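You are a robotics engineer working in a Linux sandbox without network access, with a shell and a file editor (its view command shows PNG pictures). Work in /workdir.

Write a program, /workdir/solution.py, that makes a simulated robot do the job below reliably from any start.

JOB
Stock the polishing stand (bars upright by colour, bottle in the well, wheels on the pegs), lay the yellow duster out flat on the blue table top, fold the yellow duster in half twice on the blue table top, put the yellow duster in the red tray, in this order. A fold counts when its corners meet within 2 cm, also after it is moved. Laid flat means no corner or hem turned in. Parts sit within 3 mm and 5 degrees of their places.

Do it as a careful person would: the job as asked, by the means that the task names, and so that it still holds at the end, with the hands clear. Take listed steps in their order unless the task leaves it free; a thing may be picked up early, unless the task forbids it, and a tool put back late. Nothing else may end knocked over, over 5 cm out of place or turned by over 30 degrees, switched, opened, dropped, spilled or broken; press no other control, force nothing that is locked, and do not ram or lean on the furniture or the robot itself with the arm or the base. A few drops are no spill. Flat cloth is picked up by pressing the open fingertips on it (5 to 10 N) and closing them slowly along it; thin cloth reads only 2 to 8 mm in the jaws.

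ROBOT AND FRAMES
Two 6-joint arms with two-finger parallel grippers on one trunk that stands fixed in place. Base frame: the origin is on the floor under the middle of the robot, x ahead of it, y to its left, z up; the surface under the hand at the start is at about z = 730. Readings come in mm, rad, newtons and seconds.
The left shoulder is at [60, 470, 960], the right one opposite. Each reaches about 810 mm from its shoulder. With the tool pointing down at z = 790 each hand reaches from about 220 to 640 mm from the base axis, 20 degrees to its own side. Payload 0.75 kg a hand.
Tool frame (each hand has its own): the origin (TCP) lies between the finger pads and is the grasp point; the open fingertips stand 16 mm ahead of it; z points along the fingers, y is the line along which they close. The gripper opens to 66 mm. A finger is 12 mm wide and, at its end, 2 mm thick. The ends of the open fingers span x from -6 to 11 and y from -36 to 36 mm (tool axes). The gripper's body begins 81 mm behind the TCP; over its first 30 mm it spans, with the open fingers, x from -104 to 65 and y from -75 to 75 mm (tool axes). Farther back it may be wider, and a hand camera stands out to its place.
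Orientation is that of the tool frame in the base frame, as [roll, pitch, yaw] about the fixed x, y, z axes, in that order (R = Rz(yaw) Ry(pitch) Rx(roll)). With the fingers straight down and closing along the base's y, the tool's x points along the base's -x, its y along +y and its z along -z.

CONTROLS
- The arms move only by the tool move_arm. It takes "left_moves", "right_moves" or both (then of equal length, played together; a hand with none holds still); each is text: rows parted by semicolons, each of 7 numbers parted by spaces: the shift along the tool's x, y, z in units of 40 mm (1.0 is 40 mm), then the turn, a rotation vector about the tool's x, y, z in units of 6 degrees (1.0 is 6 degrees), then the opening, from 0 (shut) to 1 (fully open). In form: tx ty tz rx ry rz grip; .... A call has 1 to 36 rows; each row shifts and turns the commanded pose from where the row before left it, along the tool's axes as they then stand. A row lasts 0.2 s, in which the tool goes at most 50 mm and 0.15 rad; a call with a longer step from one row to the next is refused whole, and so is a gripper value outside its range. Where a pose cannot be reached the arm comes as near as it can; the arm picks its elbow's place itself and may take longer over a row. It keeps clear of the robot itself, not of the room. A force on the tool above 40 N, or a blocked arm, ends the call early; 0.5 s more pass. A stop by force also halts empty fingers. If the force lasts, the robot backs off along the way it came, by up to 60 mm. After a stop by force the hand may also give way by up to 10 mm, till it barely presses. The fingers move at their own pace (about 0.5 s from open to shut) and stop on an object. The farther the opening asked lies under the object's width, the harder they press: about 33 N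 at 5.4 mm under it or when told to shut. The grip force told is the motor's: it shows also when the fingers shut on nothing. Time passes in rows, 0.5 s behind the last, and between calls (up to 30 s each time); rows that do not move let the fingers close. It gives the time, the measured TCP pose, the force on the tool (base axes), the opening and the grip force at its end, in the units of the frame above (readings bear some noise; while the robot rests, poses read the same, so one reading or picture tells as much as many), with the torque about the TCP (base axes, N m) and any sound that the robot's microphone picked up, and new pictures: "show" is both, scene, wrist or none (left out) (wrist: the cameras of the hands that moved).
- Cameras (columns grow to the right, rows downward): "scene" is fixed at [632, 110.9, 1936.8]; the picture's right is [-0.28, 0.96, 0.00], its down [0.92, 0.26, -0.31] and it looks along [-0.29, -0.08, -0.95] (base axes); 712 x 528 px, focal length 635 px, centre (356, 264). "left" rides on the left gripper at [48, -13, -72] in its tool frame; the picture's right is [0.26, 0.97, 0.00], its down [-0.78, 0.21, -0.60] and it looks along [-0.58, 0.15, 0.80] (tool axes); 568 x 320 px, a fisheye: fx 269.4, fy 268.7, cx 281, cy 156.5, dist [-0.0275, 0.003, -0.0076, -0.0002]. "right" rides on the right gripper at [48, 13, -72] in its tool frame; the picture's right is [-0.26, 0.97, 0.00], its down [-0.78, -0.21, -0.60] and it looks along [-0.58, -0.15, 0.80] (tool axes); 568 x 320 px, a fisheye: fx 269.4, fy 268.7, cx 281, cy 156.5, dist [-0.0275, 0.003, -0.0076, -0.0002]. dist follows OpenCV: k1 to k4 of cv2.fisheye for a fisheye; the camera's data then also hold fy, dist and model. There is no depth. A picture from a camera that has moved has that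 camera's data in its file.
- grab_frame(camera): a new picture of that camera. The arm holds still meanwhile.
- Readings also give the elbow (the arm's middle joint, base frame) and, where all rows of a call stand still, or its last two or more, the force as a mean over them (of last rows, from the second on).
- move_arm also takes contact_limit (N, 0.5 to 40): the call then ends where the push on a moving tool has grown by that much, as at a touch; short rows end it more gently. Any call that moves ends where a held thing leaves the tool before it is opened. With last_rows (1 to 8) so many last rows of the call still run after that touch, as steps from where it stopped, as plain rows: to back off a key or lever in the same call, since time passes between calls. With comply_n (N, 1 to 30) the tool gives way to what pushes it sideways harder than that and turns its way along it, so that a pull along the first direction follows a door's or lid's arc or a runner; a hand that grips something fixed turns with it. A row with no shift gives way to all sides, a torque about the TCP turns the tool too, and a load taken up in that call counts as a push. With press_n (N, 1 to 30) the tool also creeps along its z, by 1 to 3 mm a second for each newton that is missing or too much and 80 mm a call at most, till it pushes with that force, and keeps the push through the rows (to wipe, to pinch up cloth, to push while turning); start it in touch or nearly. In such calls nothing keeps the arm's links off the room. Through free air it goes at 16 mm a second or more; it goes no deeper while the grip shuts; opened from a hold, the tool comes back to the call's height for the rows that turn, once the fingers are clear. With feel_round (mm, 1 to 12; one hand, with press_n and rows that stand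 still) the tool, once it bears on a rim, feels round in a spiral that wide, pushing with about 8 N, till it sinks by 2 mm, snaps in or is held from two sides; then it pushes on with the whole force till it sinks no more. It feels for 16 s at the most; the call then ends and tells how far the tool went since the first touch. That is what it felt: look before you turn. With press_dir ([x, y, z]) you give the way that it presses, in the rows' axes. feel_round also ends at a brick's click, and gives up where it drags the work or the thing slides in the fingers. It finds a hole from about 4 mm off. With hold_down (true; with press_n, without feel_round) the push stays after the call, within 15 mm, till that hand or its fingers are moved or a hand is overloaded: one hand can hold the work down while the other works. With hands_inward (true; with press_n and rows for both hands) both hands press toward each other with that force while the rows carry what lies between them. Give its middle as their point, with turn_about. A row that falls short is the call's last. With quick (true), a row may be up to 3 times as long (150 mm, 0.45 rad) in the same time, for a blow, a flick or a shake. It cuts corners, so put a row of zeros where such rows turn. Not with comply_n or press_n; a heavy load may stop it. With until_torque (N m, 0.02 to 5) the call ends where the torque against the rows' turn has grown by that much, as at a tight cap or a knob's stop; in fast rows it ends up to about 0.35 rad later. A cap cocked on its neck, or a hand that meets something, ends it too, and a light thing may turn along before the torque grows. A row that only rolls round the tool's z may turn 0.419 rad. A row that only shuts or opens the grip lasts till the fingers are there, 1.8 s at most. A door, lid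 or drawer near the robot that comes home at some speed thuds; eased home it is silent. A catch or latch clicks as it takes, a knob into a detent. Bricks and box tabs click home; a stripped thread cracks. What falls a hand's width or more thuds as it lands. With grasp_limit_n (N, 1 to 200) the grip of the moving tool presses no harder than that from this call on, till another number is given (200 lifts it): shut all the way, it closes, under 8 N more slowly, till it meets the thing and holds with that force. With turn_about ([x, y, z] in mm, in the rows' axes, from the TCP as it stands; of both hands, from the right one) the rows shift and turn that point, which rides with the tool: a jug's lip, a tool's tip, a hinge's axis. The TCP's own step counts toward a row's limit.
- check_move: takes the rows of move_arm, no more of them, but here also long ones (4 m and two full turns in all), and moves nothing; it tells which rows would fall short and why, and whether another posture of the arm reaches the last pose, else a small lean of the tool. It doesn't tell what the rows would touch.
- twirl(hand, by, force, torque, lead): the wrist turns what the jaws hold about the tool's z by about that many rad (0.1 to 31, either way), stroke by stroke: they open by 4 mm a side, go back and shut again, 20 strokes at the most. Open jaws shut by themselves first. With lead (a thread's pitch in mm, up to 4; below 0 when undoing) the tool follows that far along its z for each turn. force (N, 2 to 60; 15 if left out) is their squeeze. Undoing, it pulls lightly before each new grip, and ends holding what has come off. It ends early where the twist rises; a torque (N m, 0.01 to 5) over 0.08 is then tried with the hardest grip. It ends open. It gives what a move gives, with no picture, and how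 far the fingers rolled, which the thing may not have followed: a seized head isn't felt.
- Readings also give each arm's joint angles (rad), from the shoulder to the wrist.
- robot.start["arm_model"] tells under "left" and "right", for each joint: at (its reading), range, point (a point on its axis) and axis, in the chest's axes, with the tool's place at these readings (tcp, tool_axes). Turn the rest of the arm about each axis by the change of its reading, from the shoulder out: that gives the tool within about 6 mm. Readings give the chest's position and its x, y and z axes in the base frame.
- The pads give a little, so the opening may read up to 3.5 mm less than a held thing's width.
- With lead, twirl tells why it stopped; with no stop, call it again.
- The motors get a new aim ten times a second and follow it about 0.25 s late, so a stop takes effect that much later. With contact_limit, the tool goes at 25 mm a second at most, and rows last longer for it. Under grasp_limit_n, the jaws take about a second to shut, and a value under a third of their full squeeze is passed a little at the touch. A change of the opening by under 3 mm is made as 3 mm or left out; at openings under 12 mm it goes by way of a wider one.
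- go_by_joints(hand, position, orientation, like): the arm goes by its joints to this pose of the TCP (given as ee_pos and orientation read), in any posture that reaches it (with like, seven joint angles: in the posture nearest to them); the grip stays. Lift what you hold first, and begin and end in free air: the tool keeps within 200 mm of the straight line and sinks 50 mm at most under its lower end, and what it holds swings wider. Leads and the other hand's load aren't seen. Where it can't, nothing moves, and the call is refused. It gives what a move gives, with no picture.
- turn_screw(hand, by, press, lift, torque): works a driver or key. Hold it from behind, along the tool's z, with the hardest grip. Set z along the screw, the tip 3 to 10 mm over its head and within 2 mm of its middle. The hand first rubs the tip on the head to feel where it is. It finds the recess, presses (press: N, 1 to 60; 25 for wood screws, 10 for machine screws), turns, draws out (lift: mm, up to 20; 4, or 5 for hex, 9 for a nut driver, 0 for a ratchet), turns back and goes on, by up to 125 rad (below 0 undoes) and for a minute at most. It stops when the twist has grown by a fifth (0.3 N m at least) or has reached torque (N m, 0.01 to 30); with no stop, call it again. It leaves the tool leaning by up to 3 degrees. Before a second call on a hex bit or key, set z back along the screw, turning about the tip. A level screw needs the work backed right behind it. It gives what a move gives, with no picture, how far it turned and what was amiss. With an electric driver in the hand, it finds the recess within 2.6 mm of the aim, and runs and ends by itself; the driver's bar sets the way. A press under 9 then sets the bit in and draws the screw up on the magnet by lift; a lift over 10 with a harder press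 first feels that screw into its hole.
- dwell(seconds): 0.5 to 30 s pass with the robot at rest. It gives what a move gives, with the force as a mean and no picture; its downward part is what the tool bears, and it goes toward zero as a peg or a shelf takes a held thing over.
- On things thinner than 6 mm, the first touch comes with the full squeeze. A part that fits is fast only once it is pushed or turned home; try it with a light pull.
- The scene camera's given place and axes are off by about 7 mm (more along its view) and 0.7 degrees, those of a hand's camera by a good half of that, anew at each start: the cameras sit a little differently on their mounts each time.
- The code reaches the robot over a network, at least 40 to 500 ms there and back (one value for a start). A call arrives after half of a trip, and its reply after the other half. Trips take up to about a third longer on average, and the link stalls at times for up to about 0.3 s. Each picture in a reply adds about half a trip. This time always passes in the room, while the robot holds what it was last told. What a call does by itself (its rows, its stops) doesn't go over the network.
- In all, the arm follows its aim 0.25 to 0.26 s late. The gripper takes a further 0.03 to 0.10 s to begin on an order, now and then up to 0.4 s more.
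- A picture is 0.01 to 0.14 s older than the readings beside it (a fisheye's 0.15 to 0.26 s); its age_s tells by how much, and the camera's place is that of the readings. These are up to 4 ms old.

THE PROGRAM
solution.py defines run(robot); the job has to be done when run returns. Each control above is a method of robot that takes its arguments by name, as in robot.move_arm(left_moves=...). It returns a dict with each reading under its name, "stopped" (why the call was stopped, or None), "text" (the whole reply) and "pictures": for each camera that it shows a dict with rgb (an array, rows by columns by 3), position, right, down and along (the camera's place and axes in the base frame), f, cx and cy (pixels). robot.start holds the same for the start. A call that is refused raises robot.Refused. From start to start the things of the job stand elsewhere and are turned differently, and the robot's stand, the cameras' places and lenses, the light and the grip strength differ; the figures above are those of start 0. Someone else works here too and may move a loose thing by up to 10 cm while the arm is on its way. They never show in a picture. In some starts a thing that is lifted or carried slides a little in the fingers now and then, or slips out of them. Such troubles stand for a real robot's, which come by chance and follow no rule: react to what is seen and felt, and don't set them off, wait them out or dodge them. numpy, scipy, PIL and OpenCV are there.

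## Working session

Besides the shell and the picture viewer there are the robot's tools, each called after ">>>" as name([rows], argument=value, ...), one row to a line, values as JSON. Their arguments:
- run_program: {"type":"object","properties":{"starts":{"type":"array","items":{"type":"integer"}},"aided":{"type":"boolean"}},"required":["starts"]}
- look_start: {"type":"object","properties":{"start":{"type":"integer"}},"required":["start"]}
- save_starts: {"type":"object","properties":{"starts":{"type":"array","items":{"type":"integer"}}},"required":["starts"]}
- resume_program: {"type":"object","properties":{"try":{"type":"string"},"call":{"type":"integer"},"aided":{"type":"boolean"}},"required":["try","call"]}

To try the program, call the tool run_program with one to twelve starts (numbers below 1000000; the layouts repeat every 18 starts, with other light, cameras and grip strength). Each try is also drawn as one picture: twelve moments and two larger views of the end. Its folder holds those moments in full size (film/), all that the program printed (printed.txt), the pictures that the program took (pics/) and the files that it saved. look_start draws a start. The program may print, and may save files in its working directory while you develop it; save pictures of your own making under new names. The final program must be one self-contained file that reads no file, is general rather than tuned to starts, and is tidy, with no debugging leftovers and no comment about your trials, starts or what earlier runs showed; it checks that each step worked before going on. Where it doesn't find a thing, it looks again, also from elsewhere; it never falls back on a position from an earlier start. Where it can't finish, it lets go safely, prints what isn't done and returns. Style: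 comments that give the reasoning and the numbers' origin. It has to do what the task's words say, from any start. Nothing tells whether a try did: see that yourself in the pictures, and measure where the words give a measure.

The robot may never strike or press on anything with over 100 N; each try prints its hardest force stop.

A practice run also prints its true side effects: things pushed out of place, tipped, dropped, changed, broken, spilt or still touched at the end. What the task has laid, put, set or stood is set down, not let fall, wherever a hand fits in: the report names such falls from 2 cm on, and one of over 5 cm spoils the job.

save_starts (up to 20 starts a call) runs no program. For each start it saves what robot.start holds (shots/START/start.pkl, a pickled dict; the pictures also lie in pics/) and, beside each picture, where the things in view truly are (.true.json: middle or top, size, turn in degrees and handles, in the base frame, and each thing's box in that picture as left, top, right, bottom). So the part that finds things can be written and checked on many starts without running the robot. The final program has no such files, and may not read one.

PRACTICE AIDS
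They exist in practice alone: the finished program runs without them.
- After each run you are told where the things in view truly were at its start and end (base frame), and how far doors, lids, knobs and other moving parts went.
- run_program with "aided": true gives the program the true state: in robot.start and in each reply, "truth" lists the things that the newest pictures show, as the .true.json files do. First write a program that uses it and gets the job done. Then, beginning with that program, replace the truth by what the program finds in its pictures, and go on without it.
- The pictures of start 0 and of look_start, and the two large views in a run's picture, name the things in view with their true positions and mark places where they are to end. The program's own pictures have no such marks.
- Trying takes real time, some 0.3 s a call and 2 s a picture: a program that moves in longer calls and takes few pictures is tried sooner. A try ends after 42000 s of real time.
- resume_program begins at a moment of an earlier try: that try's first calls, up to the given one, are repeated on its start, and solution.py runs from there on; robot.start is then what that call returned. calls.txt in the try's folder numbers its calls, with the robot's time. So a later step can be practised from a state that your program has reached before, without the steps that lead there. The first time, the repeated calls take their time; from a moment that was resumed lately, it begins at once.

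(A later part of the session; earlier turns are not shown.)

View /workdir/v/a.png

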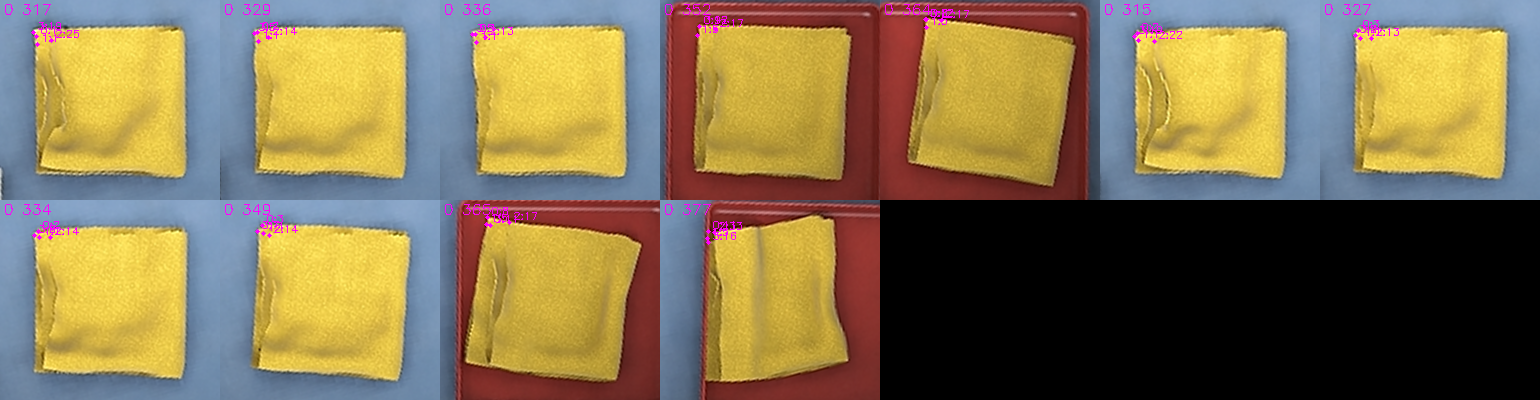

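```bash
cd /workdir && wc -l src/*.py dev/folds.py dev/exp.py dev/debug.py && cat build.py b.sh
```

```text
   103 src/00_head.py
   218 src/10_arm.py
   220 src/20_vision.py
   301 src/30_world.py
   216 src/40_parts.py
    78 src/45_room.py
   338 src/50_stock.py
   218 src/55_cloth.py
   248 src/60_hands.py
   310 src/70_duster.py
   107 src/80_fold.py
    73 dev/folds.py
    44 dev/exp.py
    68 dev/debug.py
  2542 total
import sys,glob
parts=sorted(glob.glob('/workdir/src/*.py'))
txt='\n\n'.join(open(p).read().strip('\n')+'\n' for p in parts)
if len(sys.argv)>1:
    txt+='\n\n'+open('/workdir/dev/debug.py').read()+'\n\n'+open(sys.argv[1]).read()
open('/workdir/solution.py','w').write(txt)
open('/workdir/dev/lib.py','w').write('\n\n'.join(open(p).read() for p in parts))
#!/bin/sh
cat dev/exp.py dev/folds.py dev/$1.py > /tmp/main.py && python3 build.py /tmp/main.py
```

```bash
cd /workdir && cat src/00_head.py src/10_arm.py src/20_vision.py
```

```text
"""Stock the polishing stand, spread the duster, fold it twice and put it in the tray.

Lengths are mm, angles rad, poses in the base frame unless a name says otherwise.
"""
import copy
import itertools

import cv2
import numpy as np
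from scipy.ndimage import gaussian_filter1d, map_coordinates
from scipy.optimize import least_squares
from scipy.spatial.transform import Rotation

TABLE_Z = 730.0
TABLE_HALF = np.array([240.0, 500.0])
PLATFORM_X, PLATFORM_Z = 182.0, 836.0   # front edge and top of the slab that carries the arms
TIP = 16.0                              # the fingertips stand this far ahead of the TCP
FULL_OPEN = 66.0
UP = np.array([0.0, 0.0, 1.0])
DOWN = np.diag([-1.0, 1.0, -1.0])       # fingers down, closing along y, hand camera on the robot's side
DEG = np.pi / 180


class Failed(Exception):
    """A step could not be done."""


def rot_z(angle):
    c, s = np.cos(angle), np.sin(angle)
    return np.array([[c, -s, 0.0], [s, c, 0.0], [0.0, 0.0, 1.0]])


def rot_y(angle):
    c, s = np.cos(angle), np.sin(angle)
    return np.array([[c, 0.0, s], [0.0, 1.0, 0.0], [-s, 0.0, c]])


def rot(vector):
    return cv2.Rodrigues(np.asarray(vector, float))[0]


def rotvec(matrix):
    return Rotation.from_matrix(matrix).as_rotvec()


def wrap(angle, period=2 * np.pi):
    return (angle + period / 2) % period - period / 2


def unit(vector):
    return vector / (np.linalg.norm(vector, axis=-1, keepdims=True) + 1e-12)


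def norm(vector):
    return np.linalg.norm(vector, axis=-1)


def at(xy, height):
    """The point that lies `height` over the table at xy."""
    return np.array([xy[0], xy[1], TABLE_Z + height])


def hand_turn(yaw, lean=0.0):
    """Tool axes with the jaws level: `lean` swings the fingers from straight down toward heading `yaw`."""
    return rot_z(yaw) @ rot_y(-lean) @ DOWN


class Pose:
    """A rigid placement; `a * b` chains two, `a(points)` carries points into the outer frame."""

    def __init__(self, p=(0.0, 0.0, 0.0), R=np.eye(3)):
        self.p, self.R = np.array(p, float), np.array(R, float)

    def __mul__(self, other):
        return Pose(self(other.p), self.R @ other.R)

    def __call__(self, points):
        return np.asarray(points, float) @ self.R.T + self.p

    def inv(self):
        return Pose(-self.R.T @ self.p, self.R.T)

    def moved(self, shift, turn=(0.0, 0.0, 0.0)):
        """Shifted, and turned about its own origin, along the outer axes."""
        return Pose(self.p + shift, rot(turn) @ self.R)

    def raised(self, height):
        return Pose(self.p + height * UP, self.R)

    def backed(self, distance):
        """Drawn back along its own z."""
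        return Pose(self.p - distance * self.R[:, 2], self.R)

    def toward(self, other, part):
        return self.moved(part * (other.p - self.p), part * rotvec(other.R @ self.R.T))

    @property
    def yaw(self):
        return np.arctan2(self.R[1, 0], self.R[0, 0])


def on_table(x, y, yaw=0.0):
    return Pose((x, y, TABLE_Z), rot_z(yaw))
# ---------------------------------------------------------------- arms

ROW_MM, ROW_RAD = 48.0, 0.145           # just under what a row may do


class Arm:
    """One arm. Its joint angles are taken in the right arm's sense and always with the elbow up."""

    def __init__(self, name, start):
        self.name = name
        model = start["arm_model"][name]
        points, chest = np.array(model["point"]), np.array([0.0, 0.0, start["chest position"][2]])
        upper = points[3] - points[1]
        self.shoulder = points[1] + chest
        self.upper, self.fore = norm(upper), norm(points[5] - points[3])
        self.hand = norm(np.array(model["tcp"]) - points[5])
        self.crook = np.arctan2(norm(upper[:2]), upper[2]) - model["at"][1]
        ranges = np.delete(np.array(model["range"]), 2, axis=0)
        # Stay off the joints' ends, off the stretched elbow and off the straight wrist.
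        self.low = np.maximum(ranges[:, 0] + 0.08, [-9, -9, self.crook + 0.27, -2.0, 0.2, -9])
        self.high = np.minimum(ranges[:, 1] - 0.06, [9, 9, 2.75, 2.0, 9, 9])
        self.offset = np.zeros(6)       # true joint angles less their readings, found by calibration
        self.side = np.zeros(6)         # the way each joint last moved, -1 to 1
        self.slack = np.zeros(3)        # how far the aim lies inside what the hand presses on
        self.aim_R = DOWN.copy()        # rows are given in the commanded axes; they start straight down
        self.opening = FULL_OPEN
        self.read(start)

    def read(self, reply):
        turn = Rotation.from_euler("xyz", reply[self.name + "_orientation"]).as_matrix()
        self.read_pose = Pose(reply[self.name + "_ee_pos"], turn)
        self.read_q = self.solve(self.read_pose)
        self.width = reply[self.name + "_width"]
        self.force = np.array(reply[self.name + "_contact_force"])

    @property
    def q(self):
        return self.read_q + self.offset

    @property
    def pose(self):
        return self.forward(self.q)

    def joints_at(self, q):
        """Elbow and wrist."""
        heading = rot_z(q[0])
        elbow = self.shoulder + heading @ rot_y(q[1] + self.crook)[:, 2] * self.upper
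        return elbow, elbow + heading @ rot_y(q[1] + q[2])[:, 2] * self.fore

    def forward(self, q):
        R = rot_z(q[0]) @ rot_y(q[1] + q[2]) @ rot_z(q[3]) @ rot_y(q[4]) @ rot_z(q[5])
        return Pose(self.joints_at(q)[1] + self.hand * R[:, 2], R)

    def solve(self, pose):
        """Joint angles for a tool pose; beyond its reach the arm comes out stretched."""
        w = pose.p - self.hand * pose.R[:, 2] - self.shoulder
        cos_bend = (w @ w - self.upper ** 2 - self.fore ** 2) / (2 * self.upper * self.fore)
        bend = np.arccos(np.clip(cos_bend, -1, 1))
        slope = np.arctan2(np.hypot(w[0], w[1]), w[2])
        slope -= np.arctan2(self.fore * np.sin(bend), self.upper + self.fore * np.cos(bend))
        heading = np.arctan2(w[1], w[0])
        M = (rot_z(heading) @ rot_y(slope + bend)).T @ pose.R
        return np.array([heading, slope - self.crook, bend + self.crook, np.arctan2(M[1, 2], M[0, 2]),
                         np.arccos(np.clip(M[2, 2], -1, 1)), np.arctan2(M[2, 1], -M[2, 0])])

    def room(self, pose):
        """How far the joint nearest to its limit stays off it; below zero the pose is out of reach."""
        q = self.solve(pose)
        return min((q - self.low).min(), (self.high - q).min())

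    def play(self, q):
        """How far friction leaves each joint behind its aim: half the gap between the step responses
        in the two directions. It grows with the load, so at the shoulder with the wrist's reach."""
        reach = norm((self.joints_at(q)[1] - self.shoulder)[:2])
        return np.array([2.2, 2.5 + 0.028 * reach, 4.0, 2.0, 2.0, 1.0]) * 1e-3

    def aims(self, path):
        """Poses to command so that the true hand runs through `path`, friction allowed for."""
        last, side = self.q, self.side.copy()
        poses, sides = [self.forward(self.read_q + self.play(last) * side).moved(self.slack)], [side]
        for pose in path:
            q = np.clip(self.solve(pose), self.low - 0.05, self.high + 0.05)
            side = np.clip(side + (q - last) / 1e-3, -1, 1)     # a step of 2 mrad counts as a reversal
            poses.append(self.forward(q - self.offset + self.play(q) * side))
            sides.append(side)
            last = q
        return poses, sides

    def swing(self, goal, here=None, speed=34.0):
        """A path through free air: the TCP on a straight line, the wrist unwinding as its joints must."""
        here = here or self.pose
        q0, q1 = self.solve(here), self.solve(goal)

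        def along(part):
            by_joints = self.forward(q0 + part * (q1 - q0))
            return Pose(here.p + part * (goal.p - here.p), by_joints.R)

        steps = [along(part) for part in np.linspace(0, 1, 9)]
        if min(self.room(pose) for pose in steps[1:-1]) < min(0.0, self.room(here)):
            def along(part):
                return self.forward(q0 + part * (q1 - q0))
            steps = [along(part) for part in np.linspace(0, 1, 9)]
        return [along(part) for part in eased(rows_needed(steps, speed))]


def rows_needed(poses, speed):
    pairs = list(zip(poses, poses[1:]))
    return max(sum(norm(b.p - a.p) for a, b in pairs) / speed,
               sum(norm(rotvec(b.R @ a.R.T)) for a, b in pairs) / 0.11)


def eased(rows):
    """Fractions of a way that takes `rows` rows at full speed, with a soft start and stop."""
    count = int(np.ceil(rows + (1.5 if rows > 1 else 0.5)))
    index = np.arange(count) + 0.5
    pace = np.minimum(1.0, np.minimum(index, count - index) / 1.5)
    return np.cumsum(pace) / pace.sum()


def line(start, goal, speed=30.0):
    """A straight path, `speed` mm a row at the most."""
    return [start.toward(goal, part) for part in eased(rows_needed([start, goal], speed))]


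def through(poses, speed=30.0):
    return [pose for a, b in zip(poses, poses[1:]) for pose in line(a, b, speed)]


class Mover:
    """Plays paths of true tool poses on the robot."""

    def __init__(self, robot):
        self.robot = robot
        self.left, self.right = Arm("left", robot.start), Arm("right", robot.start)
        self.arms = (self.left, self.right)

    def other(self, arm):
        return self.left if arm is self.right else self.right

    def play(self, paths, openings=None, pressing=False, **options):
        """Run {arm: poses}. `openings` gives an arm one width, or one for each pose.

        With `pressing` the path ends against something. Returns why the robot stopped, or None.
        """
        count = max(len(path) for path in paths.values())
        tracks = {}
        for arm, path in paths.items():
            widths = list(np.atleast_1d((openings or {}).get(arm, arm.opening)))
            widths += widths[-1:] * (count - len(widths))
            tracks[arm] = (*arm.aims(list(path) + [path[-1]] * (count - len(path))), widths)
        rows = {arm: [] for arm in paths}
        for i in range(count):
            pieces = max(max(norm(aims[i + 1].p - aims[i].p) / ROW_MM,
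                             norm(rotvec(aims[i + 1].R @ aims[i].R.T)) / ROW_RAD)
                         for aims, _, _ in tracks.values())
            pieces = int(pieces / (3 if options.get("quick") else 1)) + 1
            for arm, (aims, sides, widths) in tracks.items():
                step = ((aims[i + 1].p - aims[i].p) / pieces, rotvec(aims[i + 1].R @ aims[i].R.T) / pieces)
                rows[arm] += [(*step, widths[i], sides[i + 1])] * pieces
        stopped = None
        for first in range(0, len(next(iter(rows.values()))), 36):
            stopped = self.send({arm: rows[arm][first:first + 36] for arm in paths}, options)
            if stopped:
                break
        for arm, path in paths.items():
            short = path[-1].p[2] - arm.pose.p[2]
            arm.slack = min(0.0, short) * UP if pressing and not stopped else np.zeros(3)
        return stopped

    def send(self, rows, options):
        texts, turns = {}, {}
        for arm, steps in rows.items():
            R, lines, turns[arm] = arm.aim_R, [], []
            for shift, turn, width, _ in steps:
                numbers = [*(R.T @ shift / 40), *(R.T @ turn / (6 * DEG)), np.clip(width / FULL_OPEN, 0, 1)]
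                lines.append(" ".join("%.5f" % number for number in numbers))
                R = rot(turn) @ R
                turns[arm].append(R)
            texts[arm.name + "_moves"] = ";".join(lines)
        reply = self.robot.move_arm(**texts, **options)
        for arm in self.arms:
            arm.read(reply)
        for arm, steps in rows.items():
            done = -1
            if reply["stopped"]:
                words = reply["stopped"].replace(":", " ").replace(",", " ").split()
                numbers = [int(b) for a, b in zip(words, words[1:]) if a == "row" and b.isdigit()]
                done = min(numbers[0], len(steps)) - 1 if numbers else -1
            arm.aim_R, arm.opening, arm.side = turns[arm][done], steps[done][2], steps[done][3]
            if norm(rotvec(arm.aim_R @ arm.read_pose.R.T)) > 5 * DEG:
                arm.aim_R = arm.read_pose.R     # the robot has taken its aim back to where it stands
        return reply["stopped"]

    def go(self, arm, *goals, speed=30.0, opening=None, **options):
        """Straight lines through the goals."""
        openings = None if opening is None else {arm: opening}
        return self.play({arm: through([arm.pose, *goals], speed)}, openings, **options)

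    def hold_still(self, openings, rows=1, **options):
        """Rows without motion, in which the fingers go to {arm: width, or one width for each row}."""
        steps = {arm: [(np.zeros(3), np.zeros(3), width, arm.side) for width in np.resize(widths, rows)]
                 for arm, widths in openings.items()}
        return self.send(steps, options)

    def press(self, arm, force, way):
        """Creep straight down, by about `way` mm, till the hand pushes with `force`."""
        rows = min(36, int(max(0.0, way) / 3.2) + 4)        # through the air it creeps 16 mm a second
        self.play({arm: [arm.pose.raised(-1.5)] * rows}, pressing=True,
                  press_n=force, press_dir=list(arm.aim_R.T @ -UP))

    def settle(self, goals, within=1.2, tries=3):
        """Correct what friction has left between the hands and their goals."""
        for _ in range(tries):
            off = {arm: [goal] for arm, goal in goals.items()
                   if norm((arm.pose.p - goal.p) * [1, 1, 0.5]) > within}
            if not off:
                return
            self.play(off)
# ---------------------------------------------------------------- cameras and edge fitting

class Lens:
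    """Maps between a camera's own frame and its pixels (pinhole, or OpenCV's fisheye)."""

    def __init__(self, picture):
        self.focal = np.array([picture["f"], picture.get("fy", picture["f"])])
        self.centre = np.array([picture["cx"], picture["cy"]], float)
        self.dist = picture.get("dist")

    def stretch(self, angle):
        return np.polyval([*self.dist[::-1], 1.0], angle * angle)

    def pixels(self, X):
        if self.dist is None:
            return X[..., :2] / X[..., 2:] * self.focal + self.centre
        radius = np.hypot(X[..., 0], X[..., 1]) + 1e-9
        angle = np.minimum(np.arctan2(radius, X[..., 2]), 1.4)      # the model turns back beyond 80 degrees
        return X[..., :2] * (angle * self.stretch(angle) / radius)[..., None] * self.focal + self.centre

    def rays(self, pixels):
        m = (np.asarray(pixels, float) - self.centre) / self.focal
        if self.dist is None:
            return unit(np.concatenate([m, np.ones_like(m[..., :1])], -1))
        radius = norm(m) + 1e-9
        angle = radius
        for _ in range(6):
            angle = radius / self.stretch(angle)
        return np.concatenate([m * (np.sin(angle) / radius)[..., None], np.cos(angle)[..., None]], -1)


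def given_pose(picture):
    axes = np.array([picture["right"], picture["down"], picture["along"]], float).T
    return Pose(picture["position"], Rotation.from_matrix(axes).as_matrix())


class View:
    """A picture with its camera's pose; `clear` marks the pixels that nothing of the robot covers."""

    def __init__(self, picture, pose):
        self.picture, self.rgb = picture, np.asarray(picture["rgb"], np.float32)
        self.lens, self.pose = Lens(picture), pose
        self.clear = np.ones(self.rgb.shape[:2], bool)
        self.blurred = {}
        smooth = cv2.GaussianBlur(self.rgb, (0, 0), 0.7)
        logs = np.log(smooth + 4)
        self.light = smooth.mean(2)
        self.chroma = np.dstack([logs[..., 0] - logs[..., 1], logs[..., 2] - logs[..., 1]])

    def project(self, points, pose=None):
        pose = pose or self.pose
        return self.lens.pixels((np.asarray(points, float) - pose.p) @ pose.R)

    def lift(self, pixels, height):
        """The points `height` over the table that show at these pixels."""
        rays = self.lens.rays(pixels) @ self.pose.R.T
        return self.pose.p + rays * (TABLE_Z + height - self.pose.p[2]) / np.minimum(rays[..., 2:], -1e-3)

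    def spots(self, height=0.0):
        """The same for every pixel of the picture."""
        return self.lift(np.indices(self.clear.shape)[::-1].transpose(1, 2, 0), height)

    def colours(self, pixels, blur=0.6):
        if blur not in self.blurred:
            self.blurred[blur] = cv2.GaussianBlur(self.rgb, (0, 0), blur)
        where = [pixels[..., 1], pixels[..., 0]]
        return np.stack([map_coordinates(self.blurred[blur][..., k], where, order=1, mode="nearest")
                         for k in range(3)], -1)

    def shows(self, pixels, border=3):
        rows, columns = self.clear.shape
        x, y = np.rint(pixels[..., 0]).astype(int), np.rint(pixels[..., 1]).astype(int)
        inside = (x >= border) & (x < columns - border) & (y >= border) & (y < rows - border)
        return inside & self.clear[y.clip(0, rows - 1), x.clip(0, columns - 1)]

    def silhouette(self, points):
        """Mask of the convex body that the points span."""
        mask = np.zeros(self.clear.shape, np.uint8)
        pixels = np.clip(self.project(points), -2000, 2000)
        cv2.fillConvexPoly(mask, cv2.convexHull(np.rint(pixels * 8).astype(np.int32)), 1, shift=3)
        return mask > 0

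    def cover(self, points, margin=2):
        self.clear = self.clear & ~grown(self.silhouette(points), margin)

    def table_chroma(self, region):
        """The blue top is the commonest bluish thing in a region of the table: take that colour."""
        chroma = self.chroma[region & self.clear]
        bluish = chroma[:, 1] - chroma[:, 0]
        low, high = np.percentile(bluish, (60, 92))
        return np.median(chroma[(bluish >= low) & (bluish <= high)], 0)

    def painted(self, colour):
        """Mask of one colour. Its limits lie between the clusters of log(R/G) and log(B/G), taken
        against the blue top's own, which cancels the light's and the camera's cast."""
        u, v = (self.chroma - self.reference).transpose(2, 0, 1)
        if colour == "blue":
            mask = (v - u > 0.24) & (u < -0.1)
        elif colour == "green":
            mask = (u < -0.15) & (v < -0.3)
        elif colour == "brown":
            mask = (u > 0.42) & (u < 0.8) & (v < -0.55 * u) & (v > -1.25 * u)
        elif colour == "red":
            mask = (u > 0.65) & (v > -0.55 * u)
        elif colour == "yellow":
            mask = (v < -0.55) & (u > 0.1) & (v < -1.5 * u)
        else:
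            mask = (np.hypot(u - 0.19, v + 0.22) < 0.16)        # grey or white
        return mask & (self.light > 22) & self.clear


def grown(mask, pixels):
    """A mask widened by so many pixels, or narrowed if the number is negative."""
    disc = cv2.getStructuringElement(cv2.MORPH_ELLIPSE, (2 * abs(pixels) + 1,) * 2)
    return (cv2.dilate if pixels > 0 else cv2.erode)(mask.astype(np.uint8), disc) > 0


def blobs(mask, least):
    """Connected pieces of a mask with at least so many pixels, largest first."""
    count, labels, stats, _ = cv2.connectedComponentsWithStats(mask.astype(np.uint8))
    order = sorted(range(1, count), key=lambda k: -stats[k, cv2.CC_STAT_AREA])
    return [labels == k for k in order if stats[k, cv2.CC_STAT_AREA] >= least]


def mask_pixels(mask):
    return np.argwhere(mask)[:, ::-1].astype(float)


# An edge model is an array with one row per sample: point, direction across the edge, direction
# along it, and the mix of R, G, B that rises across it (all zero: any change of colour will do).
RED, GREEN, BLUE = (1, 0, 0), (0, 1, 0), (0, 0, 1)
BLUISH, LIGHT, ANY = (-1.5, 0, 1.5), (0.4, 0.4, 0.4), (0, 0, 0)


def edge_line(a, b, across, mix, step=4.0):
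    a, b = np.array(a, float), np.array(b, float)
    count = max(2, int(norm(b - a) / step))
    parts = (np.arange(count) + 1.0) / (count + 1)
    return np.c_[a + parts[:, None] * (b - a), np.tile([*across, *unit(b - a), *mix], (count, 1))]


def edge_box(x0, x1, y0, y1, z, mix, inward, step=4.0):
    """A level rectangle whose colour rises inward (1) or outward (-1)."""
    corners = np.array([(x0, y0, z), (x1, y0, z), (x1, y1, z), (x0, y1, z)], float)
    return np.vstack([edge_line(a, b, inward * np.cross(UP, unit(b - a)), mix, step)
                      for a, b in zip(corners, np.roll(corners, -1, 0))])


def ring(radius, z, count=32):
    angles = np.arange(count) * 2 * np.pi / count
    return np.c_[radius * np.cos(angles), radius * np.sin(angles), np.full(count, float(z))]


def edge_ring(centre, radius, mix, inward, count=32):
    out = ring(1.0, 0.0, count)
    return np.c_[centre + radius * out, -inward * out, np.cross(UP, out), np.tile(mix, (count, 1))]


def edge_pixels(view, seen_from, edges):
    """Pixels and unit normals of the edges for a camera at `seen_from` in the edges' own frame."""
    pixels = view.project(edges[:, :3], seen_from)
    along = unit(view.project(edges[:, :3] + 0.1 * edges[:, 6:9], seen_from) - pixels)
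    normals = np.c_[-along[:, 1], along[:, 0]]
    across = view.project(edges[:, :3] + 0.1 * edges[:, 3:6], seen_from) - pixels
    return pixels, normals * np.where(np.sum(normals * across, 1) < 0, -1, 1)[:, None]


class Matches:
    """For each edge sample, the nearest strong edge of the right kind within `reach` pixels."""

    def __init__(self, view, seen_from, edges, reach):
        pixels, normals = edge_pixels(view, seen_from, edges)
        shown = view.shows(pixels)
        edges, pixels, normals = edges[shown], pixels[shown], normals[shown]
        offsets = np.arange(-reach - 1, reach + 1.1, 0.5)
        colours = view.colours(pixels[:, None] + offsets[:, None] * normals[:, None], max(0.6, reach / 6))
        change, offsets = colours[:, 2:] - colours[:, :-2], offsets[1:-1]
        mixes = edges[:, None, 9:12]
        rise = np.where(mixes.any(-1), np.sum(change * mixes, -1), norm(change) / 1.5)
        peaks = (rise[:, 1:-1] >= rise[:, :-2]) & (rise[:, 1:-1] >= rise[:, 2:])
        best = np.argmax(peaks * rise[:, 1:-1] * np.exp(-0.5 * (offsets[1:-1] / reach) ** 2), 1) + 1
        before, top, after = (rise[np.arange(len(rise)), best + k] for k in (-1, 0, 1))
        found = (top >= before) & (top >= after) & (top > 6 / max(1.0, reach / 5))   # 6 levels a pixel beat the grain
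        shift = offsets[best] + 0.25 * (before - after) / np.minimum(before - 2 * top + after, -1e-6)
        self.view, self.sought = view, len(edges)
        self.points, self.normals = edges[found, :3], normals[found]
        self.pixels = (pixels + shift[:, None] * normals)[found]

    def misses(self, seen_from):
        return np.sum((self.view.project(self.points, seen_from) - self.pixels) * self.normals, 1)

    def hits(self, seen_from, within=0.9):
        return int(np.sum(np.abs(self.misses(seen_from)) < within))


def softened(misses, scale):
    """Residuals whose squares follow Cauchy's loss, so that wrong matches count little."""
    return scale * np.sign(misses) * np.sqrt(np.log1p((misses / scale) ** 2))


def fit_edges(view, edges, seen_from, spread, reaches=(8, 5, 3, 2)):
    """Fit numbers x, each about as large as `spread` says, until the edges lie on the picture's.

    seen_from(x) is the camera's pose in the edges' frame; `edges` may be a function of that pose.
    Returns x, the count of samples that agree and the count that were in view.
    """
    spread = np.asarray(spread, float)
    x, matches = np.zeros(len(spread)), None
    for reach in reaches:
        matches = Matches(view, seen_from(x), edges(seen_from(x)) if callable(edges) else edges, reach)
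        x = least_squares(lambda v: np.r_[softened(matches.misses(seen_from(v)), reach / 4), v / spread],
                          x, x_scale=spread, max_nfev=10).x
    return x, matches.hits(seen_from(x)), matches.sought


def edge_score(view, seen_from, edges, blur=2.0):
    """How well signed edges agree with the picture: a broad measure for coarse searches."""
    pixels, normals = edge_pixels(view, seen_from, edges)
    change = view.colours(pixels + 1.5 * blur * normals, blur) - view.colours(pixels - 1.5 * blur * normals, blur)
    return float(np.sum(np.tanh(np.sum(change * edges[:, 9:12], 1) / 40) * view.shows(pixels)))
```

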